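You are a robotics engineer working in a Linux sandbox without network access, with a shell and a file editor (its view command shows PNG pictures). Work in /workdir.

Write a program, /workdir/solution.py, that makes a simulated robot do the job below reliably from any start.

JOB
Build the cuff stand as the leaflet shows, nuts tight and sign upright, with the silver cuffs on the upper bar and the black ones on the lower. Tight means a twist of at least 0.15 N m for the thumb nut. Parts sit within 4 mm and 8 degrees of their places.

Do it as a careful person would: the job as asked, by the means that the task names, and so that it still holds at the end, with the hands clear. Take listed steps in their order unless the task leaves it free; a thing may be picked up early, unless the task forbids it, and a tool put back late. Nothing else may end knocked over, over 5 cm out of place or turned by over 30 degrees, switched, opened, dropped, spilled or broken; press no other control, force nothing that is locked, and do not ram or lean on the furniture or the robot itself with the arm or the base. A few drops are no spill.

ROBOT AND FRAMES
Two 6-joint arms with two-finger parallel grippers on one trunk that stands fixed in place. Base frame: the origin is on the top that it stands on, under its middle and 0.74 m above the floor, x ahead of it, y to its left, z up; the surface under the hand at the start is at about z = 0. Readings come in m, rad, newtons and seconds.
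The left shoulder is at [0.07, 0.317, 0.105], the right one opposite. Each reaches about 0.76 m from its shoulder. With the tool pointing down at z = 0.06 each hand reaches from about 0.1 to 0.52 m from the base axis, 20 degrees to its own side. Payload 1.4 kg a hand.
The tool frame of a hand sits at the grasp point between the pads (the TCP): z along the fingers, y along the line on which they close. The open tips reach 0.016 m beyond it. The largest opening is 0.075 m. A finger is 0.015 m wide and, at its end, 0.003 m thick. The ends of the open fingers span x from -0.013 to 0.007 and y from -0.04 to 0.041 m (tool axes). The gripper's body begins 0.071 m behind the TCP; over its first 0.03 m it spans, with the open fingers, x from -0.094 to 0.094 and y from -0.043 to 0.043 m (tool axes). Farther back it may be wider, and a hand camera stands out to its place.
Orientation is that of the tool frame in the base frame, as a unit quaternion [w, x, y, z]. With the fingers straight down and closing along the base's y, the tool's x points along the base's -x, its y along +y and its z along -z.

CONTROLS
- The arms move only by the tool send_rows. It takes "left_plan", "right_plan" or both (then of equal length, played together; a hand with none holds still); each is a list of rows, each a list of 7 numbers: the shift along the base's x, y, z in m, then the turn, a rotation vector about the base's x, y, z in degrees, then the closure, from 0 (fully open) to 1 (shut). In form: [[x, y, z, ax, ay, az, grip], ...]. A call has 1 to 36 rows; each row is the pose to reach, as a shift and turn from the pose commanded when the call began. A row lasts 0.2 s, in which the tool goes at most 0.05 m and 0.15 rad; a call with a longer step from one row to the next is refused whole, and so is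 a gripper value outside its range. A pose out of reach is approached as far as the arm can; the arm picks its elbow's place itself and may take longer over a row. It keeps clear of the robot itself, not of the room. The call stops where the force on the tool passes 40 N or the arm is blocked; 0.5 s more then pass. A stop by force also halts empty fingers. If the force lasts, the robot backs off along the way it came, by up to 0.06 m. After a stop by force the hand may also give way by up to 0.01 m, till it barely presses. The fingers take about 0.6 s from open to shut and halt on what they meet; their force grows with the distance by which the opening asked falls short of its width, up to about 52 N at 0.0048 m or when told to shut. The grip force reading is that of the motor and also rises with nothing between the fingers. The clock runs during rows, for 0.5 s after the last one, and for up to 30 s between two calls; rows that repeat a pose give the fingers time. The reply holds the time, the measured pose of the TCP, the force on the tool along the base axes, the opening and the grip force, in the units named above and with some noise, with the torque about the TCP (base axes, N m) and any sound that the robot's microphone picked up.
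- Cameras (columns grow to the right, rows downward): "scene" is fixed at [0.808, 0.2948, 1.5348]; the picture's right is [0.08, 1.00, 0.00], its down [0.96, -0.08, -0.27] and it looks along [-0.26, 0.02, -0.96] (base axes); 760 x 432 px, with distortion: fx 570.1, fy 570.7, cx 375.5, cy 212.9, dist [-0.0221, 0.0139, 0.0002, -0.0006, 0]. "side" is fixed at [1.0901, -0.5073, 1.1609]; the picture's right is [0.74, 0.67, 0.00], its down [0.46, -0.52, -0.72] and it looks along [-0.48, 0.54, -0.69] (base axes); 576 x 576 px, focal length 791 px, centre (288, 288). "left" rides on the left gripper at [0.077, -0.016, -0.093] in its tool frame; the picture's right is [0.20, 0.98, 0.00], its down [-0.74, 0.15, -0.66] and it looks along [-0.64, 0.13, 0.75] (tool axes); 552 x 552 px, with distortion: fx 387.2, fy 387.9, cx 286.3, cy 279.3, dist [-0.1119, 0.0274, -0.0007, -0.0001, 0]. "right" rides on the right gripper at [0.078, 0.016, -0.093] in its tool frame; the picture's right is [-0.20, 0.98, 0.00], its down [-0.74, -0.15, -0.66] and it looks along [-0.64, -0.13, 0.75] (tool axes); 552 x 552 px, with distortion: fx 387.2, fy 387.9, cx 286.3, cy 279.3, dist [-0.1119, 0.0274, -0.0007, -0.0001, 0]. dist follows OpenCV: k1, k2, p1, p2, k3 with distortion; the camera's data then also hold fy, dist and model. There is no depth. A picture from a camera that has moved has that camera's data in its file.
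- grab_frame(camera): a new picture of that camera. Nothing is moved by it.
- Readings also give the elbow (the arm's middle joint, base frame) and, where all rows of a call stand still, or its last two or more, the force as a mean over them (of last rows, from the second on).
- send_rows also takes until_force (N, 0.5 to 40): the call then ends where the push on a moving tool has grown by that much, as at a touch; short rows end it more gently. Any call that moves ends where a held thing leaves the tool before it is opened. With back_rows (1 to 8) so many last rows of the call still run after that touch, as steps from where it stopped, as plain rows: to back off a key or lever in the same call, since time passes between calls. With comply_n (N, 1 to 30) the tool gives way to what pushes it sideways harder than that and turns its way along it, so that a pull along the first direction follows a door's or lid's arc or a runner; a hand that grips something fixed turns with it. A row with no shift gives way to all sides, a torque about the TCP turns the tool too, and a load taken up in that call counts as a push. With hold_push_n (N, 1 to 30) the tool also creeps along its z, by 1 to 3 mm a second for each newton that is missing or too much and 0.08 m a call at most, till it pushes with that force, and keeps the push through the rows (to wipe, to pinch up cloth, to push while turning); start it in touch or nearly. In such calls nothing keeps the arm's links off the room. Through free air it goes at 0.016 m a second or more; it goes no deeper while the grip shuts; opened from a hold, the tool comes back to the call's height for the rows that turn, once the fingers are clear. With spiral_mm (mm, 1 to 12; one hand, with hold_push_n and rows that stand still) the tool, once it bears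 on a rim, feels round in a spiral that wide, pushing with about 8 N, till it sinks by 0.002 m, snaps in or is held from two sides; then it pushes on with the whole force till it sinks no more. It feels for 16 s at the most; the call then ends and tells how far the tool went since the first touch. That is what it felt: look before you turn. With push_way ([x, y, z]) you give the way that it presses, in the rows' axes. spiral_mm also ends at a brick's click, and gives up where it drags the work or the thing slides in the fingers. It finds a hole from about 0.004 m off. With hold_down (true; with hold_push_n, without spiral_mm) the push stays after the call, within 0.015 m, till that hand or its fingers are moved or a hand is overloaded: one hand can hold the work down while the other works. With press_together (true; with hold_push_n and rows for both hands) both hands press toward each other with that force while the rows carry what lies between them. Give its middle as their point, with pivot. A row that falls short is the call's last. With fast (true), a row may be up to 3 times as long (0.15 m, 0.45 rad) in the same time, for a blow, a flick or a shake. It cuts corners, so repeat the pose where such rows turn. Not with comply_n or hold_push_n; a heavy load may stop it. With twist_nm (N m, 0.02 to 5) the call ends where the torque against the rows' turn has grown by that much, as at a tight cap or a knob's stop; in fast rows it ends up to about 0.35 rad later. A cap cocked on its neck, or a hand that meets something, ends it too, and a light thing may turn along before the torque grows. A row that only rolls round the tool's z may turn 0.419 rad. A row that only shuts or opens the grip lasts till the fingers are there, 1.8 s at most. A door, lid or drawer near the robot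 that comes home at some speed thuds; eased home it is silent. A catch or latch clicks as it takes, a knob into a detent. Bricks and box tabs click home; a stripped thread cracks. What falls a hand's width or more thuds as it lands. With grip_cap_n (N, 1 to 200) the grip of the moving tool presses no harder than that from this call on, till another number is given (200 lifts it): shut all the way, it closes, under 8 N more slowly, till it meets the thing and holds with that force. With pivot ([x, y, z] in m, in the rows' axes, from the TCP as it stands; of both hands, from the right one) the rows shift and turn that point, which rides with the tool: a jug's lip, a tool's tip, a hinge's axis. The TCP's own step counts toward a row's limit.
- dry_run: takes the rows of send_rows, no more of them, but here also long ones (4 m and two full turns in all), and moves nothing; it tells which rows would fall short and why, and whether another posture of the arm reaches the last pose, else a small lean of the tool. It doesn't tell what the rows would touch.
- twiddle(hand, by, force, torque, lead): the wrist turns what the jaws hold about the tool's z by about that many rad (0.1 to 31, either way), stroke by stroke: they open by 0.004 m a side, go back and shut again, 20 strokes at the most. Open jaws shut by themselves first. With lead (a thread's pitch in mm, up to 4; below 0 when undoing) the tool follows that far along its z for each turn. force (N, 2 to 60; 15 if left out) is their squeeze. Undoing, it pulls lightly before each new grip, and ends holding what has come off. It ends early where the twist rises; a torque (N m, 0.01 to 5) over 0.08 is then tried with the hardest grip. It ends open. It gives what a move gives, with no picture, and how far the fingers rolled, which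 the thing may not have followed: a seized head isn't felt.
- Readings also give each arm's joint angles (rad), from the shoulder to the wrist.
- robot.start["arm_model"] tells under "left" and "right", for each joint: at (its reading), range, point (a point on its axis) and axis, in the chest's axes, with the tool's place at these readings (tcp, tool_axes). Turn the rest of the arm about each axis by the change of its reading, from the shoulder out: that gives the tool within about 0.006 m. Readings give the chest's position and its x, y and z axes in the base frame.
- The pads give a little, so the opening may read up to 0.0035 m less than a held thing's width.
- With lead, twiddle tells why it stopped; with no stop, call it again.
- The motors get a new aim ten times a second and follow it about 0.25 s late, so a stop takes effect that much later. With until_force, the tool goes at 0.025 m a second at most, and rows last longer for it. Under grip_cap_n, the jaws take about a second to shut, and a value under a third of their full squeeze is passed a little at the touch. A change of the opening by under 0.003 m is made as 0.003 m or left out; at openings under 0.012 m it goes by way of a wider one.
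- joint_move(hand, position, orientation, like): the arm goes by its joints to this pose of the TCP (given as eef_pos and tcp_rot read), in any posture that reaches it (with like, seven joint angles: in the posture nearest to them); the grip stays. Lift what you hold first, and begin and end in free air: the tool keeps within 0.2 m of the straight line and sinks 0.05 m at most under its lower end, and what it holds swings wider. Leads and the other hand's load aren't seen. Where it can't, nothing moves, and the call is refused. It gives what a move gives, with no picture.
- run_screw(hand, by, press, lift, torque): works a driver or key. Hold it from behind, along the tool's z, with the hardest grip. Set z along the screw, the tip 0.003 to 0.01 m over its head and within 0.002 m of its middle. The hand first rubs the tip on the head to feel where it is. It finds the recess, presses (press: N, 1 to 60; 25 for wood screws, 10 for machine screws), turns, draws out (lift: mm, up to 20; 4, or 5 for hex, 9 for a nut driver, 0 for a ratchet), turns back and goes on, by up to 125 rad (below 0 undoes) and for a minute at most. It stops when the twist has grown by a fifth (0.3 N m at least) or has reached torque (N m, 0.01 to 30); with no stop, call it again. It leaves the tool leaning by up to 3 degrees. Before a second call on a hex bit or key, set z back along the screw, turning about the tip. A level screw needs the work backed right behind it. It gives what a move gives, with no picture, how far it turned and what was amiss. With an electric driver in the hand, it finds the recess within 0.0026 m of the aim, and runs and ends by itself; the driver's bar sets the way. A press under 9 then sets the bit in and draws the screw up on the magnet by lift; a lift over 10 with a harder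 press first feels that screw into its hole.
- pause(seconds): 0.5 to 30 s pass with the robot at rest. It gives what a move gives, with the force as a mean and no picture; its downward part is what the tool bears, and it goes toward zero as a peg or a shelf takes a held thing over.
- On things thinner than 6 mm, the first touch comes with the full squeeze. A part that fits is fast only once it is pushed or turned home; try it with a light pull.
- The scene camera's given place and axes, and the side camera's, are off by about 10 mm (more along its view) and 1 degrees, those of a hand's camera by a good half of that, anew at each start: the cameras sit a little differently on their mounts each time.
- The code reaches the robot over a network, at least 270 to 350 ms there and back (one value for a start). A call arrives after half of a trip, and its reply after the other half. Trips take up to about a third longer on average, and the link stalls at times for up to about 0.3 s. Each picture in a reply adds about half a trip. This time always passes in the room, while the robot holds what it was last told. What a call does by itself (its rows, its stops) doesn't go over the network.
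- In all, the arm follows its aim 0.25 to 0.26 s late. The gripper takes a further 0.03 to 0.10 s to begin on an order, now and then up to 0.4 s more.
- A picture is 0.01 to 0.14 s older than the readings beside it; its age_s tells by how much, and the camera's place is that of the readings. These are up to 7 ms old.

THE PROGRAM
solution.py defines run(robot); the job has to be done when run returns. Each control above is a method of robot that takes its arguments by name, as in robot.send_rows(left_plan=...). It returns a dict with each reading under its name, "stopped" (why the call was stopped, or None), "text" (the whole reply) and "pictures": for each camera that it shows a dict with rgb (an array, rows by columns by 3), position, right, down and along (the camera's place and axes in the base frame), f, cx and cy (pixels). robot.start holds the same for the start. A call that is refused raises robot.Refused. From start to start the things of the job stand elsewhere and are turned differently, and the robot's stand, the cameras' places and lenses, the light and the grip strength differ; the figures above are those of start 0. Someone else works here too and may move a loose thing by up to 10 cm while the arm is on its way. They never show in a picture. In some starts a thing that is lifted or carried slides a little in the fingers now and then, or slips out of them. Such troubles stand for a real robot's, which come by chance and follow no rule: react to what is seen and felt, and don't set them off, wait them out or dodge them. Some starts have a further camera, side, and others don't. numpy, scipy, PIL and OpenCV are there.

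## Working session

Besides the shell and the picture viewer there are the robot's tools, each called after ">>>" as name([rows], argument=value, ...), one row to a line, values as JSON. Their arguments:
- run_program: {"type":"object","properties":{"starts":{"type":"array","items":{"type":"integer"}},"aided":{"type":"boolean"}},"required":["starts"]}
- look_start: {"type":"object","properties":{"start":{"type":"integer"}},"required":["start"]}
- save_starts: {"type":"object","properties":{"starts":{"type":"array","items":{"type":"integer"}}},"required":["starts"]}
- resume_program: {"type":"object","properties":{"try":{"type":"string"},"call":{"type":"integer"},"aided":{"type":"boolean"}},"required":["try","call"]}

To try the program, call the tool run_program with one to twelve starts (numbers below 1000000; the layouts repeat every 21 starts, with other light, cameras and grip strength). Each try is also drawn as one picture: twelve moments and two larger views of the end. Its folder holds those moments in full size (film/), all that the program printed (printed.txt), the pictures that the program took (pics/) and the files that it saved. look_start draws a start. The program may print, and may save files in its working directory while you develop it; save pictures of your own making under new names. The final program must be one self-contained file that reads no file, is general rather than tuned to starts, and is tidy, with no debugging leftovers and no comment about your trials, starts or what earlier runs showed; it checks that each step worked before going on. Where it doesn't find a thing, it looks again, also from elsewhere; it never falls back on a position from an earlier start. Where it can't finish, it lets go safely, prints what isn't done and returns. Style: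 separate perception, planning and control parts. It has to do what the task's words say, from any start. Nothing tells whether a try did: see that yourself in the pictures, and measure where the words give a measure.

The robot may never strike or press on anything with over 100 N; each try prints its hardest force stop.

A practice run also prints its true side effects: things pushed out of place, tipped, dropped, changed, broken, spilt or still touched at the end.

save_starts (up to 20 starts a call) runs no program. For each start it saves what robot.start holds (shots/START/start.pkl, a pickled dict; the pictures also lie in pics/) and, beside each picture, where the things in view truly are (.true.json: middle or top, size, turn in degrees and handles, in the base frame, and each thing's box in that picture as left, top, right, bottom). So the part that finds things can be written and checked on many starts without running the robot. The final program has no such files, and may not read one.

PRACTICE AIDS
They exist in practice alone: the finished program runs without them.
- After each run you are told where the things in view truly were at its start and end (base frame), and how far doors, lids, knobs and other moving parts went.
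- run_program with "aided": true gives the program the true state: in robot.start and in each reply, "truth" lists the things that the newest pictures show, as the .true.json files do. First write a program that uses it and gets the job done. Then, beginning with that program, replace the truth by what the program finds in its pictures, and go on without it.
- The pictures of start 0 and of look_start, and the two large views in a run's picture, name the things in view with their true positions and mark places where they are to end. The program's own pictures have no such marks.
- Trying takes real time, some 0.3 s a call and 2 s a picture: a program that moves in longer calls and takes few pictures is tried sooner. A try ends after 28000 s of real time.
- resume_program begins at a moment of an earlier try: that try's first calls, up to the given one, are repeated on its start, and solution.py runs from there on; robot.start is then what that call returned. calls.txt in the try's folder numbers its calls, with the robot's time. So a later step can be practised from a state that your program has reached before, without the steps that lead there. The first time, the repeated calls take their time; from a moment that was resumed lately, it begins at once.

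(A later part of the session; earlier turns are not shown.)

```bash
cd /workdir; cat src/e2_eyes.py src/e_belief.py src/c_vision.py
```

```text
from e_belief import *  # dev


# ----------------------------------------------------------------------------------------------
# Perception: what the hand camera tells about things whose places are roughly known
# ----------------------------------------------------------------------------------------------

def plausible(expected, T, covariance):
    off = motion_between(expected, T)
    return off @ np.linalg.solve(covariance, off) < 20


class Eyes:
    def __init__(self, robot, belief):
        self.robot, self.belief = robot, belief
        self.picture = self.hand = self.fingers = self.board_tone = None
        self.given_mount = inverse(read_pose(robot.start)) @ Picture(robot.start['pictures']['left']).given_pose
        belief.place(belief.camera, self.given_mount, spread((3, 4, 5.5), 0.4), belief.hand)

    def snap(self):
        belief = self.belief
        self.picture = Picture(self.robot.grab_frame(camera='left')['pictures']['left'])
        belief.arrive(belief.arm.backward(self.picture.given_pose @ inverse(self.given_mount)))
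        self.hand, self.fingers = hand_shape(belief.opening)

    def screens(self, body):
        """What may hide the body, in the camera's axes."""
        belief = self.belief
        eye = inverse(belief.where(belief.camera))
        others = [(other.kind.shape, eye @ belief.where(other), 0.7 * MM) for other in belief.things()
                  if other is not body and other.kind is not BOARD]
        return [(self.hand, inverse(belief.camera.T), 0.8 * MM), *others]

    def share_in_view(self, body):
        """How much of the body's edges should show in the picture."""
        T, shape = self.belief.between(self.belief.camera, body).T, body.kind.shape
        if not self.picture.contains(self.picture.project(carry(T, shape.points))).any():
            return 0.0
        shown = len(Sight(self.picture, shape, T, self.screens(body)).points)
        return shown / max(len(shape.seen_from(inverse(T)[:3, 3])), 1)

    def see_fingers(self):
        frame = self.belief.between(self.belief.camera, self.belief.hand)
        match = match_edges(self.picture, self.fingers, frame.T, self.belief.doubt(frame) + spread(0.3, 0.1))
        note('fingers', match, frame)  # dev
        if match.share > 0.6:
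            self.belief.observe(frame, match.T, floored(match.information, spread(0.1, 0.03)))

    def see(self, body, slack=None):
        """Whether the body shows about where it is believed to be; if so, the belief is sharpened.

        Slack is the covariance of a move that it may have made since it was last seen."""
        belief, kind, screens = self.belief, body.kind, self.screens(body)
        frame = belief.between(belief.camera, body)
        doubt = 2 * belief.doubt(frame) + spread(0.5, 0.2)
        match, moved = match_edges(self.picture, kind.shape, frame.T, doubt, screens), 0
        if slack is not None:
            other = match_edges(self.picture, kind.shape, frame.T, doubt + slack, screens)
            off = motion_between(frame.T, other.T)
            surprise = off @ floored(other.information, doubt) @ off
            if surprise > 12 and (other.share > match.share + 0.04 or not plausible(frame.T, match.T, doubt)):
                note('(tight)', match, frame)  # dev
                match, moved = other, slack
        seen = match.share > kind.least_share and match.count > 15 and plausible(frame.T, match.T, doubt + moved)
        seen = seen and (not kind.material or self.looks_right(body, match.T))
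        note(body.name, match, frame, seen, belief)  # dev
        if seen:
            blur = kind.blur + (spread(0.3, 0.8) if body.parent is belief.hand else 0)
            belief.loosen(body, moved)
            belief.observe(frame, match.T, floored(match.information, blur))
        return seen

    def tones_at(self, body, points):
        """The picture's tones at those of the points on a body (camera's axes) that show."""
        shown = points[self.picture.shows(points, self.screens(body))]
        return tones_of(sample(self.picture.rgb, self.picture.project(shown)))

    def looks_right(self, body, T):
        """Whether the picture has the body's colour within its outline at T."""
        belief, shape = self.belief, body.kind.shape
        board = self.tones_at(belief.board, carry(belief.between(belief.camera, belief.board).T, BOARD.spots))
        if len(board) > 20:
            self.board_tone = np.median(board, axis=0)
        own = self.tones_at(body, carry(T, 0.8 * shape.points + 0.2 * shape.corners.mean(0)))
        if self.board_tone is None or not len(own):
            return False
        print('      tone', body.name, np.round(np.median(own, axis=0) - self.board_tone, 2), round(unlikeness(np.median(own, axis=0) - self.board_tone, body.kind.material), 1))  # dev
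        return unlikeness(np.median(own, axis=0) - self.board_tone, body.kind.material) < 13

    def see_lying(self, body):
        """The same for a loose thing, which may lie tilted on an edge, or have rolled."""
        belief = self.belief
        from_its_end = abs(unit(belief.between(body, belief.camera).T[:3, 3])[0]) > np.cos(55 * DEG)
        if from_its_end and self.share_in_view(body) > 0.7:
            self.choose_stance(body, body.kind.rolls)
        return self.see(body, level_spread(belief.where(body), (4, 4, 7), (14, 14, 6)))

    def recognise(self, body):
        """The same for a thing that was only sighted from afar, and may lie in any of its stances."""
        if not any(other.parent is body for other in self.belief.things()):
            self.choose_stance(body, body.kind.stances + body.kind.tumbles * body.fallen)
        return self.see_lying(body)

    def choose_stance(self, body, stances):
        belief, screens = self.belief, self.screens(body)

        def merit(stance):
            frame = belief.between(belief.camera, body) @ stance
            slack = level_spread(belief.where(body) @ stance, (2, 2, 4), (7, 7, 2))
            match = match_edges(self.picture, body.kind.shape, frame.T, 2 * belief.doubt(frame) + slack, screens)
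            note('(stance %s)' % np.round(rotation_vector(stance[:3, :3]) / DEG), match, frame)  # dev
            off = motion_between(frame.T, match.T)[3:]
            return match.share - 0.15 * np.linalg.norm(off) - 0.04 * min(apart(pose(), stance)[1], 1.2)

        if len(stances) > 1:
            belief.attach(body, body.parent, max(stances, key=merit))


def note(name, match, frame, seen=None, belief=None):  # dev
    K = np.repeat([1000, 57.3], 3)  # dev
    print('      see', name, seen, 'share %.2f n %d' % (match.share, match.count), 'off', np.round(motion_between(frame.T, match.T) * K, 1), '' if belief is None else 'sd %s' % np.round(np.sqrt(np.diag(belief.doubt(frame))) * K, 1))  # dev
from c_vision import *  # dev


# ----------------------------------------------------------------------------------------------
# Perception: one Kalman filter over the arm's errors, the cameras' places and the things' poses
# ----------------------------------------------------------------------------------------------

def adjoint(T):
    """Carries a small motion from a pose's own axes to those that the pose is given in."""
    A = np.kron(np.eye(2), T[:3, :3])
    A[:3, 3:] = np.cross(T[:3, 3], T[:3, :3].T).T
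    return A


def level_spread(T, shifts_mm, turns_deg):
    """Like spread, but given along the world's axes for a thing at T."""
    A = np.kron(np.eye(2), T[:3, :3].T)
    return A @ spread(shifts_mm, turns_deg) @ A.T


class Frame:
    """A pose, with its small motion for a change in each of the filter's unknowns."""

    def __init__(self, T, gain):
        self.T, self.gain = T, gain

    def __matmul__(self, other):
        T, gain = (other.T, other.gain) if isinstance(other, Frame) else (other, 0)
        return Frame(self.T @ T, adjoint(inverse(T)) @ self.gain + gain)

    def inverse(self):
        return Frame(inverse(self.T), -adjoint(self.T) @ self.gain)


MISSING, SIGHTED, SURE = range(3)

LEAFLET_CORNER = Shape([box((-200, 0), 600, (0, 300))], spacing=500)
TRUNK = Shape([prism(12, [(0, 100), (90, 100)]), prism(12, [(0, 50), (900, 50)])], spacing=500)
FOOT_PLATE = Shape([box((-40, 45), 204, (0, 8)), prism(12, [(0, 100), (60, 100)])], spacing=500)
OTHER_ARM = Shape([box((-110, 400), 150, (-300, 130))], spacing=500)


class Body:
    """Something with a pose of its own, which is given in its parent's axes or the world's."""
    fallen = doubted = False
    wound = 0.0  # how far a nut has been turned down its stud

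    def __init__(self, name, kind, slot):
        self.name, self.kind, self.slot = name, kind, slot
        self.T = self.parent = self.sighting = None
        self.state = MISSING

    @property
    def placed(self):
        return self.T is not None and (self.parent is None or self.parent.slot is None or self.parent.placed)

    @property
    def balls(self):
        """The balls that stand for it, in its parent's axes."""
        return np.c_[carry(self.T, self.kind.balls[:, :3]), self.kind.balls[:, 3]]


class Belief:
    OFFSET_DOUBT = np.array([1.5, 1.5, 1.5, 2.5, 2.5, 2.5]) * DEG
    FLEX = np.array([0, 0.05, 0.05, 0.4, 0.4, 0.4]) * DEG
    PLAY = np.array([0, 0, 0, 0.1, 0.1, 0.1]) * DEG
    WOBBLE = np.array([0.08, 0.05, 0.06, 0.12, 0.12, 0.12]) * DEG

    def __init__(self, arm, posture, other_hand):
        self.arm, self.posture, self.opening, self.load = arm, posture, FULL_OPENING, 0.0
        self.other_hand = other_hand
        self.errors = np.array([np.zeros(6), self.FLEX, self.PLAY, np.zeros(6)])
        self.P = np.diag(np.r_[self.OFFSET_DOUBT, 0.7 * self.FLEX, 0.8 * self.PLAY, self.WOBBLE] ** 2)
        self.bodies = []
        self.hand = Body('hand', None, None)
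        self.foot, self.camera, self.scene = self.add('foot'), self.add('hand camera'), self.add('scene camera')
        self.board, self.sign = self.add('board', BOARD), self.add('sign', SIGN)
        self.stock = [self.add(name, kind) for name, kind in STOCK]
        self.base, self.holder = (next(body for body in self.stock if body.kind is kind) for kind in (BASE, HOLDER))
        self.place(self.foot, pose(arm.foot), spread((8, 5, 3), (0.5, 0.8, 0.3)))
        self.sign_in_holder()

    def add(self, name, kind=None):
        body = Body(name, kind, slice(len(self.P), len(self.P) + 6))
        self.P = np.pad(self.P, (0, 6))
        self.bodies.append(body)
        return body

    def sign_in_holder(self):
        self.place(self.sign, INTO_HOLDER[-1], spread((2, 0.7, 0.4), (2, 0.3, 0.5)), self.holder)

    def things(self):
        return [body for body in self.bodies if body.kind and body.placed]

    def fixtures(self):
        """Shapes and poses of what is to be kept clear of besides: the leaflet behind the board, and the robot."""
        placed = [(TRUNK, pose()), (FOOT_PLATE, pose(self.arm.foot)), (OTHER_ARM, self.other_hand)]
        if self.board.T is not None:
            corners, foot = carry(self.board.T, BOARD.shape.corners), self.arm.foot
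            front, edge = min(corners[:, 0].min() - 0.01, foot[0] + 0.14), max(corners[:, 1].mean() + 0.03, foot[1] + 0.1)
            placed.append((LEAFLET_CORNER, shift(front, edge + 0.3) @ turn(Y, -27 * DEG)))
        return placed

    def place(self, body, T, covariance, parent=None, state=SURE):
        """Forgets all about the body and starts from this pose."""
        body.T, body.parent, body.state, body.sighting = T, parent, state, None
        self.P[body.slot], self.P[:, body.slot] = 0, 0
        self.loosen(body, covariance)

    def loosen(self, body, covariance):
        self.P[body.slot, body.slot] += covariance

    def attach(self, body, parent, stance=pose()):
        """From now on the body moves with that parent, or with nothing; it may be given another stance."""
        frame = (self.frame(body) if parent is None else self.between(parent, body)) @ stance
        change = np.eye(len(self.P))
        change[body.slot] = frame.gain
        self.P = change @ self.P @ change.T
        body.T, body.parent = frame.T, parent

    def snapshot(self):
        return self.P.copy(), self.errors.copy(), [body.T for body in self.bodies]

    def restore(self, snapshot):
        self.P, self.errors, poses = snapshot
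        for body, T in zip(self.bodies, poses):
            body.T = T

    def arrive(self, posture):
        """A new reading of the joints; the more a joint has turned, the less its wobble is known."""
        turned = np.abs(posture - self.posture)
        kept = np.r_[np.ones(18), np.exp(-turned / 0.05 - turned.max() / 0.3), np.ones(len(self.P) - 24)]
        self.P *= np.outer(kept, kept)
        self.P[18:24, 18:24] += np.diag(self.WOBBLE ** 2 * (1 - kept[18:24] ** 2))
        self.errors[3] *= kept[18:24]
        self.posture = posture

    def _error_terms(self, postures):
        torques = self.arm.weight_torques(postures, self.load)
        return np.stack([np.ones_like(torques), torques, np.tanh(torques / 0.05), np.ones_like(torques)], axis=-2)

    def true_postures(self, readings):
        return readings + (self._error_terms(readings) * self.errors).sum(-2)

    def readings_for(self, postures):
        guess = 2 * postures - self.true_postures(postures)
        return guess + postures - self.true_postures(guess)

    @property
    def stand(self):
        """Carries the arm's own axes to the world's."""
        return self.foot.T @ pose(-self.arm.foot)

    def frame(self, body):
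        gain = np.zeros((6, len(self.P)))
        if body is self.hand:
            tools = self.arm.forward(self.true_postures(self.posture) + 1e-5 * np.eye(7, 6, -1))
            joints = np.array([motion_between(tools[0], T) / 1e-5 for T in tools[1:]]).T
            gain[:, :24] = np.hstack([joints * terms for terms in self._error_terms(self.posture)])
            return self.frame(self.foot) @ pose(-self.arm.foot) @ Frame(tools[0], gain)
        gain[:, body.slot] = np.eye(6)
        own = Frame(body.T, gain)
        return own if body.parent is None else self.frame(body.parent) @ own

    def between(self, origin, body):
        return self.frame(origin).inverse() @ self.frame(body)

    def where(self, body):
        if body is self.hand:
            return self.stand @ self.arm.forward(self.true_postures(self.posture))
        return body.T if body.parent is None else self.where(body.parent) @ body.T

    def doubt(self, frame):
        return frame.gain @ self.P @ frame.gain.T

    def spot_doubt(self, body, origin=None):
        """How far the body's origin may be off, in the world or from another body."""
        frame = self.frame(body) if origin is None else self.between(origin, body)
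        return np.sqrt(np.trace(self.doubt(frame)[:3, :3]))

    def observe(self, frame, T, information):
        """Takes in that the frame is at T, as surely as the information matrix says."""
        weight = information @ np.linalg.inv(np.eye(6) + self.doubt(frame) @ information)
< truncated lines 305-309 >
....reshape(4, 6)
        for body in self.bodies:
            if body.T is not None:
                body.T = nudged(body.T, change[body.slot])
from d_parts import *  # dev


# ----------------------------------------------------------------------------------------------
# Perception: pictures, and matching a shape's edges to them
# ----------------------------------------------------------------------------------------------

# Brightness, redness and yellowness against the board's (logarithms), and how much each varies.
MATERIALS = {
    'board': ((-0.1, 0.0, 0.0), (0.3, 0.045, 0.05)),
    'table': ((0.05, 0.18, 0.16), (0.25, 0.04, 0.05)),
    'oak': ((-0.2, 0.27, 0.27), (0.3, 0.035, 0.045)),
    'dark wood': ((-0.35, 0.4, 0.2), (0.3, 0.07, 0.08)),
    'velvet': ((-0.47, 0.88, -0.2), (0.4, 0.2, 0.13)),
    'brass': ((-0.15, 0.23, 0.54), (0.45, 0.06, 0.14)),
    'glare': ((0.6, 0.08, 0.1), (0.15, 0.07, 0.2)),
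    'black': ((-0.8, 0.1, -0.02), (0.25, 0.05, 0.06)),
    'silver': ((-0.1, 0.1, -0.01), (0.25, 0.04, 0.06)),
    'cream': ((0.15, 0.09, 0.0), (0.4, 0.07, 0.06)),
}


def tones_of(rgb):
    red, green, blue = np.moveaxis(np.log(rgb + 8), -1, 0)
    return np.stack([(red + green + blue) / 3, red - green, green - blue], axis=-1)


def unlikeness(tones, material):
    """How many deviations, squared, tones against the board's are from a material's."""
    mean, deviation = MATERIALS[material]
    return (((tones - mean) / deviation) ** 2).sum(-1)


def sample(image, pixels):
    """The image's values at fractional pixels."""
    flat = np.float32(pixels).reshape(-1, 2)
    count = len(flat)
    grid = np.resize(flat, (count // 1000 + 1, 1000, 2))
    values = cv2.remap(image, grid, None, cv2.INTER_LINEAR, borderMode=cv2.BORDER_REPLICATE)
    return values.reshape(-1, *image.shape[2:])[:count].reshape(*np.shape(pixels)[:-1], *image.shape[2:])


class Picture:
    DIRECTIONS, GAMMA = 12, 2.2

    def __init__(self, data):
        self.data, self.rgb = data, np.float32(data['rgb'])
        self.size = np.array(self.rgb.shape[1::-1])
        self.focal = np.array([data['f'], data.get('fy', data['f'])])
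        self.centre = np.array([data['cx'], data['cy']])
        self.lens = np.array(data.get('dist', np.zeros(5)), float)
        axes = np.array([data['right'], data['down'], data['along']]).T
        self.given_pose = pose(data['position'], Rotation.from_matrix(axes).as_matrix())
        smooth = cv2.GaussianBlur(self.rgb, (0, 0), 0.8)
        red, green, blue = np.moveaxis(smooth, 2, 0)
        total = red + green + blue + 60
        self.tones = np.dstack([np.sqrt(total / 100), 3 * (red - green) / total,
                                1.5 * (red + green - 2 * blue) / total])
        self.slopes = [cv2.Scharr(self.tones, -1, 1 - k, k, scale=1 / 32) for k in (0, 1)]
        self.light = cv2.GaussianBlur((self.rgb / 255) ** self.GAMMA, (0, 0), 0.6)
        self.edge_maps = {}

    def beads(self):
        """The picture at half its size, bright where it shows a fine pattern and dark elsewhere."""
        disc = cv2.getStructuringElement(cv2.MORPH_ELLIPSE, (9, 9))
        grey = cv2.GaussianBlur(np.sqrt(self.rgb.mean(2) / 255), (0, 0), 0.6)
        fine = cv2.morphologyEx(grey, cv2.MORPH_CLOSE, disc) - cv2.morphologyEx(grey, cv2.MORPH_OPEN, disc)
        fine = cv2.morphologyEx(cv2.morphologyEx(fine, cv2.MORPH_CLOSE, disc), cv2.MORPH_OPEN, disc)
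        return self.shrunk(0.5, np.dstack([150 + 100 * np.clip(fine / 0.05 - 0.6, 0, 1)] * 3))

    def shrunk(self, scale, rgb):
        """A smaller picture of the same camera, made from an image of this one's size."""
        (f, fy), (cx, cy) = self.focal * scale, (self.centre + 0.5) * scale - 0.5
        rgb = cv2.resize(rgb, None, fx=scale, fy=scale, interpolation=cv2.INTER_AREA)
        return Picture({**self.data, 'rgb': rgb, 'f': f, 'fy': fy, 'cx': cx, 'cy': cy})

    def project(self, points):
        """Pixels of points that are given in the camera's axes."""
        flat = points[..., :2] / np.maximum(points[..., 2:], 1e-3)
        x, y = flat[..., :1], flat[..., 1:]
        k1, k2, p1, p2, k3 = self.lens
        r2 = np.minimum(x * x + y * y, 1.6)
        skew = np.clip(2 * (p1 * y + p2 * x), -0.01, 0.01)
        bent = flat * (1 + r2 * (k1 + r2 * (k2 + r2 * k3)) + skew) + r2 * np.array([p2, p1])
        return bent * self.focal + self.centre

    def rays(self, pixels):
        matrix = np.array([[self.focal[0], 0, self.centre[0]], [0, self.focal[1], self.centre[1]], [0, 0, 1]])
        flat = cv2.undistortPoints(np.reshape(pixels, (-1, 1, 2)).astype(float), matrix, self.lens)[:, 0]
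        return np.c_[flat, np.ones(len(flat))]

    def contains(self, pixels, border=4):
        return ((pixels > border) & (pixels < self.size - 1 - border)).all(-1)

    def shows(self, points, screens):
        """Which of the points (camera's axes) are in the picture and behind none of the screens."""
        keep = (points[:, 2] > 0.02) & self.contains(self.project(points))
        for screen, S, margin in screens:
            back = inverse(S)
            keep[keep] = ~screen.blocks(carry(back, points[keep]), back[:3, 3], margin)
        return keep

    def edge_map(self, reach):
        """For each edge direction, how near (within about reach pixels) a clear edge is: 0 to 1."""
        if reach not in self.edge_maps:
            if reach == 1:
                maps = self._thin_edges()
            else:
                maps = self.edge_map(reach // 2)
                kernel = cv2.getStructuringElement(cv2.MORPH_ELLIPSE, (reach // 2 * 2 + 1,) * 2)
                maps = [cv2.blur(cv2.dilate(m, kernel), kernel.shape) for m in maps]
            self.edge_maps[reach] = np.array(maps)
        return self.edge_maps[reach]

    def _thin_edges(self):
        gx, gy = self.slopes
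        along, across = (gx * gx - gy * gy).sum(2), 2 * (gx * gy).sum(2)
        strength = np.sqrt(np.hypot(along, across))
        angle = np.arctan2(across, along) / 2
        grid, step = np.float32(np.mgrid[:self.size[1], :self.size[0]][::-1]), (np.cos(angle), np.sin(angle))
        beside = [cv2.remap(strength, *(grid + k * np.array(step)), cv2.INTER_LINEAR) for k in (-1, 1)]
        floor = np.median(strength)
        clear = np.maximum(strength - 1.5 * floor, 0)
        clear = clear / (clear + 0.015) * (strength >= np.maximum(*beside))
        maps = [clear * np.maximum(np.cos(2 * (angle - k * np.pi / self.DIRECTIONS)), 0) ** 4
                for k in range(self.DIRECTIONS)]
        return [np.minimum(2 * cv2.GaussianBlur(np.float32(m), (0, 0), 0.9), 1) for m in maps]

    def edges_across(self, pixels, normals, reach):
        """Offset along each normal to the likeliest edge, and that edge's clearness from 0 to 1."""
        steps = np.arange(-reach - 1, reach + 1.01, 0.5)
        tangents = normals[:, ::-1] * [1, -1]
        line = pixels[:, None] + steps[:, None] * normals[:, None]
        gx, gy = (np.mean([sample(g, line + k * tangents[:, None]) for k in (-1.2, 0, 1.2)], axis=0)
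                  for g in self.slopes)
        across = np.linalg.norm(gx * normals[:, :1, None] + gy * normals[:, 1:, None], axis=2)
        along = np.linalg.norm(gx * tangents[:, :1, None] + gy * tangents[:, 1:, None], axis=2)
        before, middle, after = across[:, :-2], across[:, 1:-1], across[:, 2:]
        clear = np.maximum(middle - 1.5 * along[:, 1:-1] - 0.003, 0) * ((middle >= before) & (middle > after))
        clear = clear / (clear + 0.015)
        best = (clear * np.exp(-0.5 * (steps[1:-1] / (0.7 * reach)) ** 2)).argmax(1)
        return self._settle(pixels, normals, tangents, steps[best + 1]), clear[np.arange(len(best)), best]

    def _settle(self, pixels, normals, tangents, offsets):
        """Moves each offset to where the light changes fastest; blur does not shift that place."""
        steps = np.arange(-2.5, 2.6, 0.5)
        line = pixels[:, None] + (offsets[:, None] + steps)[..., None] * normals[:, None]
        light = np.mean([sample(self.light, line + k * tangents[:, None]) for k in (-1.2, 0, 1.2)], axis=0)
        change = np.linalg.norm(light[:, 2:] - light[:, :-2], axis=2)
        change = np.maximum(change - 0.6 * change[:, 2:-2].max(1, keepdims=True), 0) + 1e-9
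        return offsets + change @ steps[1:-1] / change.sum(1)


class Sight:
    """The edge points of a shape that show in a picture when the shape is at T (camera's axes)."""

    def __init__(self, picture, shape, T, screens):
        self.picture = picture
        shown = shape.seen_from(inverse(T)[:3, 3])
        shown = shown[picture.shows(carry(T, shape.points[shown]), screens)]
        self.points, self.tangents = shape.points[shown], shape.tangents[shown]
        self.outward = (shape.left[shown] + shape.right[shown]) / 2
        self.move(T)

    def move(self, T):
        """Pixels, edge normals and the pixels' change with a small motion of the shape."""
        project = self.picture.project
        points = carry(T, self.points)
        self.pixels = project(points)
        gain = np.stack([(project(points + 1e-5 * axis) - self.pixels) / 1e-5 for axis in T[:3, :3].T], axis=2)
        along = np.einsum('nij,nj->ni', gain, self.tangents)
        self.normals = unit(along[:, ::-1] * [1, -1])
        self.weights = np.linalg.norm(along, axis=1) * points[:, 2] / self.picture.focal[0]
        self.gains = np.concatenate([gain, np.cross(self.points[:, None], gain)], axis=2)

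    def doubt(self, covariance):
        """How many pixels the edges may be off."""
        return np.sqrt(np.einsum('nij,jk,nik->n', self.gains, covariance, self.gains).mean())


class Match:
    """A shape's pose in the camera's axes, what the picture tells about it, and how well it fits."""

    def __init__(self, T, information=None, share=0.0, count=0):
        self.T, self.share, self.count = T, share, count
        self.information = np.zeros((6, 6)) if information is None else information


def floored(information, covariance):
    """The information that is left when a further error is reckoned with."""
    return information @ np.linalg.inv(np.eye(6) + covariance @ information)


def search_edges(picture, shape, T, covariance, screens, random):
    """Coarse search: the few poses within the covariance whose edges lie best on the picture's."""
    sight = Sight(picture, shape, T, screens)
    if len(sight.points) < 8 or sight.doubt(covariance) < 1.5:
        return [T]
    pick = random.permutation(len(sight.points))[:160]
    points, normals, weights = sight.points[pick], sight.normals[pick], sight.weights[pick]
    layer = np.round(np.arctan2(normals[:, 1], normals[:, 0]) / np.pi * picture.DIRECTIONS).astype(int)
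    layer %= picture.DIRECTIONS
    weights = weights / np.sqrt(np.bincount(layer // 2)[layer // 2])
    root = np.linalg.cholesky(covariance + 1e-14 * np.eye(6))
    doubt = sight.doubt(covariance)

    def scores(draws, reach):
        motions = draws @ root.T
        turned = np.einsum('kij,nj->kni', Rotation.from_rotvec(motions[:, 3:]).as_matrix(), points)
        pixels = picture.project(carry(T, turned + motions[:, None, :3]))
        u, v = np.moveaxis(np.clip(np.round(pixels), 0, picture.size - 1).astype(int), 2, 0)
        hits = np.where(picture.contains(pixels, 0), picture.edge_map(reach)[layer, v, u], 0.2)
        return hits @ weights / weights.sum() - 0.004 * (draws ** 2).sum(1)

    reaches = [r for r in (16, 8, 4, 2, 1) if r <= max(doubt / 1.5, 2)]
    draws = 1.3 * random.standard_normal((1500, 6))
    flat = sight.gains[pick].reshape(-1, 6) @ root
    for reach in reaches:
        stride = np.linalg.cholesky(np.linalg.inv(np.eye(6) * 3 + flat.T @ flat / len(pick) / (0.5 * reach) ** 2))
        for _ in range(3):
            best = distinct(draws[np.argsort(-scores(draws, reach))], flat[::8], 0.6 * reach, 20)
            draws = np.vstack([best, np.repeat(best, 25, 0) + random.standard_normal((25 * len(best), 6)) @ stride.T])
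    best = distinct(draws[np.argsort(-scores(draws, 1))], flat[::8], 2.0, 3)
    return [nudged(T, root @ draw) for draw in best]


def distinct(draws, gains, gap, count):
    """The first draws that differ from one another by gap pixels."""
    places = draws[:400] @ gains.T
    free, chosen = np.ones(len(places), bool), []
    while free.any() and len(chosen) < count:
        chosen.append(free.argmax())
        free &= ((places - places[chosen[-1]]) ** 2).mean(1) > gap ** 2
    return draws[chosen]


def refine_edges(picture, shape, T, expected, covariance, screens):
    """Fine fit of the edges, starting at T and held lightly to the expected pose.

    A seventh unknown lets the shape swell, so that its apparent size does not count for too much.
    A small piece of the outline tells next to nothing about the distance."""
    prior = np.diag(np.r_[np.zeros(6), shape.swell ** -2])
    prior[:6, :6] = np.linalg.inv(covariance + 1e-14 * np.eye(6))
    for step, reach in enumerate((4, 3, 3, 2, 2, 2)):
        if step % 2 == 0:
            sight = Sight(picture, shape, T, screens)
            if len(sight.points) < 8:
                return Match(expected)
        offsets, clear = picture.edges_across(sight.pixels, sight.normals, round(reach * shape.roughness))
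        gains = np.einsum('ni,nij->nj', sight.normals, sight.gains)
        gains = np.c_[gains, (gains[:, :3] * sight.outward).sum(1)]
        worth = sight.weights * min(1.0, 25 / sight.weights.sum()) / (0.6 * shape.roughness) ** 2
        motion, pull = np.zeros(7), prior @ np.r_[motion_between(T, expected), 0]
        for _ in range(4):
            weights = worth * clear / (1 + ((offsets - gains @ motion) / (0.3 * reach * shape.roughness)) ** 2) ** 2
            information = (gains.T * weights) @ gains
            motion = np.linalg.solve(information + prior, gains.T @ (weights * offsets) + pull)
        T = nudged(T, motion)
        sight.move(T)
    hits = np.minimum(clear / 0.4, 1) * np.exp(-0.5 * ((offsets - gains @ motion) / shape.roughness) ** 2)
    shared = information[:6, 6]
    information = information[:6, :6] - np.outer(shared, shared) / (information + prior)[6, 6]
    if len(hits) < 45:
        ray = np.r_[unit(sight.points.mean(0) - inverse(T)[:3, 3]), 0, 0, 0]
        information = floored(information, np.outer(ray, ray) * 0.015 ** 2)
    return Match(T, information, hits @ sight.weights / sight.weights.sum(), len(hits))


def match_edges(picture, shape, expected, covariance, screens=()):
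    picture = picture.beads if isinstance(shape, Ring) else picture
    random = np.random.default_rng(0)
    prior = np.linalg.inv(covariance + 1e-14 * np.eye(6))

    def merit(match):
        off = motion_between(expected, match.T)
        return match.share - 0.004 * off @ prior @ off

    starts = search_edges(picture, shape, expected, covariance, screens, random)
    return max((refine_edges(picture, shape, T, expected, covariance, screens) for T in starts), key=merit)
```

```bash
cd /workdir; cat runs/051_start213/printed.txt; cat runs/051_start217/printed.txt; ls runs/051_start217/pics | tail -60; cat dev/drv.py | head -80; cat dev/use.sh; ls dev
```

```text
upper bar: the bar does not show in the fingers
upper bar: the bar does not show in the fingers
upper bar: the bar does not show in the fingers
upper bar: the bar does not show in the fingers
upper bar: the bar does not show in the fingers
upper bar: the bar does not show in the fingers
Not done: upper bar, lower nut, upper nut, first silver cuff, second silver cuff, first black cuff, second black cuff, last check
first silver cuff: the silver cuff seems to have been moved
first silver cuff: the arm was stopped (stopped in row 18 (left hand): the held thing left the tool; the commanded pose is now the measured one)
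first silver cuff: the silver cuff does not show in the fingers
first silver cuff: the silver cuff does not show in the fingers
first silver cuff: the silver cuff has slid too far in the fingers
first silver cuff: the silver cuff has slid too far in the fingers
withdrawing: the arm was stopped (stopped in row 26 (left hand): the held thing left the tool; the commanded pose is now the measured one)
Not done: first silver cuff, second silver cuff, first black cuff, second black cuff, last check
455_left.json
455_left.png
457_left.json
457_left.png
461_scene.json
461_scene.png
463_left.json
463_left.png
465_scene.json
465_scene.png
466_left.json
466_left.png
472_left.json
472_left.png
476_scene.json
476_scene.png
477_left.json
477_left.png
480_left.json
480_left.png
481_scene.json
481_scene.png
483_left.json
483_left.png
484_scene.json
484_scene.png
486_left.json
486_left.png
487_scene.json
487_scene.png
489_left.json
489_left.png
491_left.json
491_left.png
493_scene.json
493_scene.png
494_left.json
494_left.png
500_left.json
500_left.png
504_scene.json
504_scene.png
505_left.json
505_left.png
509_scene.json
509_scene.png
510_left.json
510_left.png
514_scene.json
514_scene.png
515_left.json
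515_left.png
519_scene.json
519_scene.png
520_left.json
520_left.png
524_scene.json
524_scene.png
525_left.json
525_left.png
"""dev only: runs the job with checkpoints, overlays and a judge"""
import os; os.environ['OMP_NUM_THREADS']=os.environ['OPENBLAS_NUM_THREADS']='1'
from aid import *
from i_job import *
import glob,traceback,i_job,io
cv2.setNumThreads(1)
class Counter:
    def __init__(s,robot,n=0): s.r=robot; s.n=n; s.start=robot.start; s.Refused=robot.Refused; s.truth=[]; s.time=robot.start.get('time',0)
    def __getattr__(s,name):
        def f(**k):
            s.n+=1; out=getattr(s.r,name)(**k); s.last=name; s.time=out.get('time',s.time)
            if out.get('truth'): s.truth=out['truth']
            return out
        return f
NAMES={v:k for k,v in KINDS.items()}
class Pk(pickle.Pickler):
    def persistent_id(s,o):
        if isinstance(o,Counter): return 'robot'
        if isinstance(o,Kind): return NAMES[o]
        if isinstance(o,(Picture,Shape)): return 'none'
class Un(pickle.Unpickler):
    def persistent_load(s,k): return s.robot if k=='robot' else KINDS.get(k)
def save(job,robot,tag,done):
    job.hand.play([job.hand.target]); h=job.hand; pools,job.planner.pools=job.planner.pools,{}
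    h.reply={k:v for k,v in h.reply.items() if k not in('pictures','truth')}
    f=io.BytesIO(); Pk(f).dump(job); job.planner.pools=pools
    pickle.dump(dict(tag=tag,n=robot.n,time=h.reply['time'],pos=h.reply['left_eef_pos'],done=done,job=f.getvalue()),open('cp_%04d.pkl'%robot.n,'wb'))
    print('== CHECKPOINT',tag,'call',robot.n,'t',h.reply['time'],'cpu %.0f'%time.process_time(),flush=True)
def unpack(st,robot=None):
    u=Un(io.BytesIO(st['job'])); u.robot=robot; return u.load()
def load(raw):
    t=raw.start['time']
    for f in sorted(glob.glob('/workdir/runs/*_start%d/cp_*.pkl'%start_no()))[::-1]:
        st=pickle.load(open(f,'rb'))
        if abs(st['time']-t)<3 and np.abs(np.subtract(st['pos'],raw.start['left_eef_pos'])).max()<.004: break
    else: raise SystemExit('no checkpoint for t=%s'%t)
    print('resumed',f,st['tag']); robot=Counter(raw,st['n']); return robot,unpack(st,robot),st['done']
def start_no(): return int(os.getcwd().split('start')[-1].split('_')[0])
def overlays(job,robot):
    b=job.belief; snap=Eyes.snap; see=Eyes.see; cur={}
    def snap2(s):
        snap(s); cur.update(n=robot.n,items={}); print('    PIC',robot.n)
    def see2(s,body,*a,**k):
        r=see(s,body,*a,**k); cur['items'][body]=r
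        rec=[(x.name,NAMES[x.kind],b.between(b.camera,x).T,cur['items'].get(x)) for x in b.things()]
        pickle.dump(dict(things=rec,opening=b.opening,camera=b.camera.T,world=b.where(b.camera),truth=robot.truth),open('v_%03d.pkl'%cur['n'],'wb')); return r
    Eyes.snap=snap2; Eyes.see=see2
def survey_errors(job):
    from p1 import layout
    L=layout(start_no()%21); b=job.belief; out=[]
    for x in b.things():
        c=[T for k,T in L if KINDS[k] is x.kind]
        if not c: continue
        W=b.where(x); T=min(c,key=lambda T:apart(T,W)[0]); a=min(apart(T@t,W)[1] for t in x.kind.twins)/DEG
        out.append('%s %s %.0f'%(NAMES[x.kind],np.round((W-T)[:3,3]*1000).astype(int),a))
    print('SURVEY',' | '.join(out))
def judge(things):
    """errors of the parts against the base, from a truth list: (verdict, text)"""
    by=lambda n:[t for t in things if t['name']==n]
    if not by('stand base'): return False,'no base in view'
    B=by('stand base')[0]; T=pose(B['centre'])@turn(Z,B['yaw']*DEG)@shift(z=.013); loc=lambda t:carry(inverse(T),t['centre'])*1000
    if by('cream sign') and loc(by('cream sign')[0])[1]>0: T=T@turn(Z,np.pi)
    yaw=lambda t:wrap(t['yaw']-B['yaw'],180)
    lo,hi=SHORT_BODY+23,TALL_BODY+23
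    want=[('sign','cream sign',(0,SLOT_Y,13)),('lbar','velvet bar',(0,SHORT_Y,lo)),('ubar','velvet bar',(0,TALL_Y,hi)),('lnut','thumb nut',(0,SHORT_Y,lo+29.1)),('unut','thumb nut',(0,TALL_Y,hi+29.1))]
    want+=[(k,n,(s*56,y,z-5)) for k,n,y,z in(('S','silver cuff',TALL_Y,hi),('B','black polish cuff',SHORT_Y,lo)) for s in(1,-1)]
    ok,txt=True,[]
    for k,n,p in want:
        if not by(n): txt.append(k+'?'); continue
        t=min(by(n),key=lambda t:np.linalg.norm(loc(t)-p)); d=loc(t)-p; e=np.linalg.norm(d); y=0 if 'nut' in k else yaw(t); ti=min(t['tilt']%180,180-t['tilt']%180) if k not in 'SB' else t['tilt']
        if e>30 and len(by(n))<2 and k!='sign': txt.append(k+'?'); continue
        bad=e>4 or abs(y)>8 or ti>8; ok&=not bad
        txt.append('%s%s(%.1f %.1f %.1f|%.0f %.0f)'%('!' if bad else '',k,*d,y,ti))
    return ok,' '.join(txt)
def main(raw,last=None):
    out=sys.stdout; sys.stdout=open('log.txt','w',buffering=1)
    if raw.start.get('time',0)>1: robot,job,done=load(raw)
    else: robot=Counter(raw); job=Job(robot); done=[]
    overlays(job,robot); res='DONE'
    try:
#!/bin/bash
# make solution.py a stub that runs a dev script
echo "import sys; sys.path[:0]=['/workdir/src','/workdir/dev']
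from $1 import run" > /workdir/solution.py
__pycache__
aid.py
base12.pkl
base19.pkl
base3.pkl
build.py
cam.py
dims.py
drops.py
drv.py
e1.py
e2.py
e3.py
e4.py
e5.py
e6.py
ed.py
ends.sh
feas.py
fit.py
gen_cal.py
kin.py
lib0.py
m.png
m0.png
m1.png
mont.py
o1.txt
o2.txt
ov.py
p1.py
p2.py
route_9.pkl
sim.py
simall.sh
st.sh
study.py
t1.py
t10.py
t11.py
t12.py
t13.py
t14.py
t15.py
t16.py
t17.py
t18.py
t19.py
t2.py
t20.py
t21.py
t22.py
t23.py
t24.py
t25.py
t26.py
t27.py
t28.py
t29.py
t3.py
t30.py
t31.py
t32.py
t33.py
t34.py
t35.py
t36.py
t37.py
t38.py
t39.py
t4.py
t40.py
t41.py
t42.py
t43.py
t44.py
t45.py
t5.py
t6.py
t7.py
t8.py
t9.py
top.py
tr.sh
truth.py
use.sh
views.py
way.pkl
ws.py
x1.py
x2.py
x3.py
x4.py
x5.py
x6.py
x7.py
x8.py
```

```bash
cd /workdir; sed -n 80,140p dev/drv.py; cat dev/x3.py; echo ----; cat dev/x8.py; echo ---; cat dev/t45.py | head -50; echo; ls runs/051_start217; ls runs/051_start217/pics | head -300 | grep png | tr '\n' ' '
```

```text
    try:
        for name,f in job.steps():
            if name in done: continue
            print('==== STEP',name,flush=True)
            if not job.attempt(name,f): res='FAILED at '+name; break
            if name=='finding the parts': survey_errors(job)
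            done.append(name); save(job,robot,name,done)
            if name==last: break
        if not last: job.attempt('withdrawing',job.withdraw)
    except Exception: traceback.print_exc(file=sys.stdout); res='CRASH '+traceback.format_exc()[-200:]
    robot.grab_frame(camera='scene'); pickle.dump(robot.truth,open('end.pkl','wb')); v=judge(robot.truth) if robot.truth and not last else ('','')
    n=sum(l.startswith('a_geometry.Trouble') for l in open('log.txt'))
    print('END',res,*v); print(res,'troubles',n,v[0],file=out)
from drv import *
def run(raw): main(raw)
----
from drv import *
import g_control; g_control.VERBOSE=False
def run(raw):
    np.set_printoptions(suppress=True,precision=2)
    robot,job,done=load(raw); b=job.belief; h=job.hand; pl=job.planner
    out=sys.stdout; sys.stdout=open('log.txt','w',buffering=1)
    def tell(tag):
        robot.grab_frame(camera='left'); T=robot.truth
        f=lambda n:[(t['yaw'],round(t['centre'][2],4)) for t in T if t['name']==n and t['centre'][2]>(.0 if n=='stand base' else .12)]
        print(tag,'base',f('stand base'),'post',f('tall post'),'bar',f('velvet bar'),'nut',f('thumb nut'),'F',h.reply['left_contact_force'],'T',h.reply['left_torque'],file=out)
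    bar=job.fitted['upper bar']; post=job.fitted['tall post']
    pool=pl.pool(BAR,rough=True); keep=np.abs(pool.T[:,0,3])>.07; pool=Grasp(*(f[keep] for f in pool)); pool=pool._replace(cost=pool.cost*0+3*np.abs(pool.T[:,2,1]))
    W=b.where(bar); idx,c=pl.best_grasps(pool,taking(W@pool.T)[None,:,:4],pool.opening,pl.room(bar),5)
    g=Grasp(*(f[idx[0]] for f in pool)); print(c,g.T,file=out)
    job.come_near(W@g.T@shift(z=-BACK_OFF),g.opening); job.look(); job.look_at_seat(bar,1); tell('before')
    W=b.where(bar); h.settle(W@g.T@shift(z=-.02),1.5*MM,1); h.line(W@g.T); h.grip(0,20); tell('gripped')
    c=W[:3,3]; T0=h.wanted
    for a in (2,4,6,8,10,12,8,4,0,-4):
        h.line(pose(c)@turn(Z,a*DEG)@pose(-c)@T0); tell('turn %d'%a)
    h.line(pose(c)@turn(Z,4*DEG)@pose(-c)@T0); tell('turn 4')
    h.grip(g.opening); h.line(h.wanted@shift(z=-.04)); tell('released')
---
from sim import *
import f_planning
for s in [int(a) for a in sys.argv[1:]]:
    job=make(s); b=job.belief; P=job.planner
    for x in b.stock: x.state=SURE
    def ss(base):
        bare = P.room(*(body for body in b.things() if body.kind not in (BOARD, HOLDER))); costs=[]; ns=[]
        for step, ways, built in imagined(base):
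            if step.kind not in (SIGN, NUT):
                pool = P.pool(step.kind); moves = np.array([leaving(way, pool.T) for way in ways])
                found = P.best_grasps(pool, moves, pool.width + LET_GO, bare.plus(built), 20)[1]
                costs.append(found[-1] if len(found) == 20 else 7+50/(1+len(found))); ns.append(len(found))
        v=base[:3,3]-b.arm.foot
        print('  r %.2f brg %.0f rel %.0f'%(np.linalg.norm(v[:2]),heading(v)/DEG,wrap(heading(base[:3,1])-heading(v))/DEG),np.round(costs,1),min(ns),'%.1f'%np.linalg.norm(costs))
        return np.linalg.norm(costs)
    P.stand_strain=ss; t0=time.time(); print(s); p=P.base_move(); 
    if p.grasp: v=p.way[-1][:3,3]-b.arm.foot; print(' ->%.1f r %.2f brg %.0f'%(p.cost,np.linalg.norm(v[:2]),heading(v)/DEG),'%.0fs'%(time.time()-t0))

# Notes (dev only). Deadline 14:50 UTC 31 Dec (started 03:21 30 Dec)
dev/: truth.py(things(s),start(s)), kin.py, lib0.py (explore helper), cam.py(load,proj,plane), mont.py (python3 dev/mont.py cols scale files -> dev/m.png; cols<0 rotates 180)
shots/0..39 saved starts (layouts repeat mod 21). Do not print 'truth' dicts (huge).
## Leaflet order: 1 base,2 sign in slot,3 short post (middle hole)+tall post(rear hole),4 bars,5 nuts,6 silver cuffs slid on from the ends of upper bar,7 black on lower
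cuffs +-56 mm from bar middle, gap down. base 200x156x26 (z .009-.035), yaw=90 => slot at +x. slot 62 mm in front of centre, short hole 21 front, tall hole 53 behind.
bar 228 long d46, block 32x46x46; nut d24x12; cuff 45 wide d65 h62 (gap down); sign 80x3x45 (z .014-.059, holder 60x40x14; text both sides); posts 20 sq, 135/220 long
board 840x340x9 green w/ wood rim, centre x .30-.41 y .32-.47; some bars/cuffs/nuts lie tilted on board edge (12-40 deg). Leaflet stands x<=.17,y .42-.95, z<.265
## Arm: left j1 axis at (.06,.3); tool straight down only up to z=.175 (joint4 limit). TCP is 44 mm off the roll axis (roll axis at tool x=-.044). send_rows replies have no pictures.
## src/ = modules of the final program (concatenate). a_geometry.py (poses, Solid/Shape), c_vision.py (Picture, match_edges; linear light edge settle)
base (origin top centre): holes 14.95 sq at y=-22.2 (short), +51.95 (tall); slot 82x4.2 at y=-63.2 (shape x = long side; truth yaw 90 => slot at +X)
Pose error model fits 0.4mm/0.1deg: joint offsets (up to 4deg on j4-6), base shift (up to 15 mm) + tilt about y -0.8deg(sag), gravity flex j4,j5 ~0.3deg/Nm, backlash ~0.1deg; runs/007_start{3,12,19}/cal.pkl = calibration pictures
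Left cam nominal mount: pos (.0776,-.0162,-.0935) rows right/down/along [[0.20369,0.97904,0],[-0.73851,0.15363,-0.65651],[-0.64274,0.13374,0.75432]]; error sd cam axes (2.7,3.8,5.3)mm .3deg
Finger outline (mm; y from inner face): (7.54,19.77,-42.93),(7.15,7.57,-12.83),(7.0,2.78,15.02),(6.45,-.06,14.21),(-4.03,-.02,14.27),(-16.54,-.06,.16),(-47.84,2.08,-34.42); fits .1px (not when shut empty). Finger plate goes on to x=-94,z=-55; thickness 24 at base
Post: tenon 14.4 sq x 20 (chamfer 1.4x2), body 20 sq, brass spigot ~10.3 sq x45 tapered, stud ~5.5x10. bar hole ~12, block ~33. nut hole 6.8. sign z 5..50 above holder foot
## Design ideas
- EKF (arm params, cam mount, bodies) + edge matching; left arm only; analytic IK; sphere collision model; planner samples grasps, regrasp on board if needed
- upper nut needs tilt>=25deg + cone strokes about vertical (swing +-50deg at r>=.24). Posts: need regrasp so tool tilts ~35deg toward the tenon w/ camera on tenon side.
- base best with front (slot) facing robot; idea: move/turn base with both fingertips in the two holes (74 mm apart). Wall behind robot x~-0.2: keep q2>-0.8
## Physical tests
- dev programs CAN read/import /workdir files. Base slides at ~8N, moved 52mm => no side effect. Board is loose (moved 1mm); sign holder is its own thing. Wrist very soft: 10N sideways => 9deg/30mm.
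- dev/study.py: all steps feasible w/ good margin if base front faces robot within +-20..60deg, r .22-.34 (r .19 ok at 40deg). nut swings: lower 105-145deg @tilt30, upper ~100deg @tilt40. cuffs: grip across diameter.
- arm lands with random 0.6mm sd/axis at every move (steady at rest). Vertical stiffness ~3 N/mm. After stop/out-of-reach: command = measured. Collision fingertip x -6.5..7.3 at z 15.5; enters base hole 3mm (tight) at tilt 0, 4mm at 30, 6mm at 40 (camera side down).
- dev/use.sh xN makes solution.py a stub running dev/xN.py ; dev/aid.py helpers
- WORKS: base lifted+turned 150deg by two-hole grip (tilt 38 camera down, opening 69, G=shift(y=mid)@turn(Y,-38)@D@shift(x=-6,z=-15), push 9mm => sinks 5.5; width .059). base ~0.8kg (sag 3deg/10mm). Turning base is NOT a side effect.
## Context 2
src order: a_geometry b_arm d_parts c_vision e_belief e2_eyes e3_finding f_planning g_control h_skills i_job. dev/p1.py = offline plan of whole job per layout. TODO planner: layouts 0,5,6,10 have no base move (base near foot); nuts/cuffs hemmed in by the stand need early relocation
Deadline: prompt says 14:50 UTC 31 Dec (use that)
calls.txt
film
film.png
pics
printed.txt
solution.py
000_left.png 000_right.png 000_scene.png 000_side.png 004_left.png 007_left.png 009_left.png 012_left.png 015_left.png 018_left.png 020_left.png 023_left.png 026_left.png 028_left.png 031_left.png 032_scene.png 035_left.png 038_scene.png 039_left.png 042_left.png 052_left.png 055_scene.png 056_left.png 063_left.png 066_scene.png 067_left.png 074_left.png 076_scene.png 077_left.png 084_left.png 086_scene.png 087_left.png 090_left.png 094_left.png 098_left.png 102_left.png 105_scene.png 106_left.png 112_left.png 115_scene.png 116_left.png 122_left.png 125_scene.png 126_left.png 132_left.png 135_scene.png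 136_left.png 139_left.png 143_left.png 148_left.png 150_scene.png 151_left.png 157_left.png 160_scene.png 161_left.png 166_left.png 168_scene.png 169_left.png 175_left.png 179_scene.png 180_left.png 183_left.png 187_left.png 191_left.png 194_scene.png 195_left.png 201_left.png 203_scene.png 204_left.png 208_left.png 216_left.png 221_left.png 223_scene.png 224_left.png 229_left.png 233_scene.png 234_left.png 239_left.png 242_left.png 251_left.png 255_left.png 257_scene.png 258_left.png 263_left.png 265_scene.png 266_left.png 269_left.png 272_left.png 277_left.png 279_left.png 283_left.png 294_left.png 305_left.png 316_left.png 327_left.png 336_left.png 342_left.png 344_left.png 349_scene.png 350_left.png 356_left.png 358_scene.png 359_left.png 364_left.png 366_scene.png 367_left.png 373_left.png 375_scene.png 376_left.png 379_left.png 381_left.png 384_left.png 389_left.png 391_left.png 394_left.png 405_left.png 416_left.png 427_left.png 437_left.png 448_left.png 455_left.png 457_left.png 461_scene.png 463_left.png 465_scene.png 466_left.png 472_left.png 476_scene.png 477_left.png 480_left.png 481_scene.png 483_left.png 484_scene.png 486_left.png 487_scene.png 489_left.png 491_left.png 493_scene.png 494_left.png 500_left.png 504_scene.png 505_left.png 509_scene.png 510_left.png 514_scene.png 515_left.png 519_scene.png 520_left.png 524_scene.png 525_left.png 
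```

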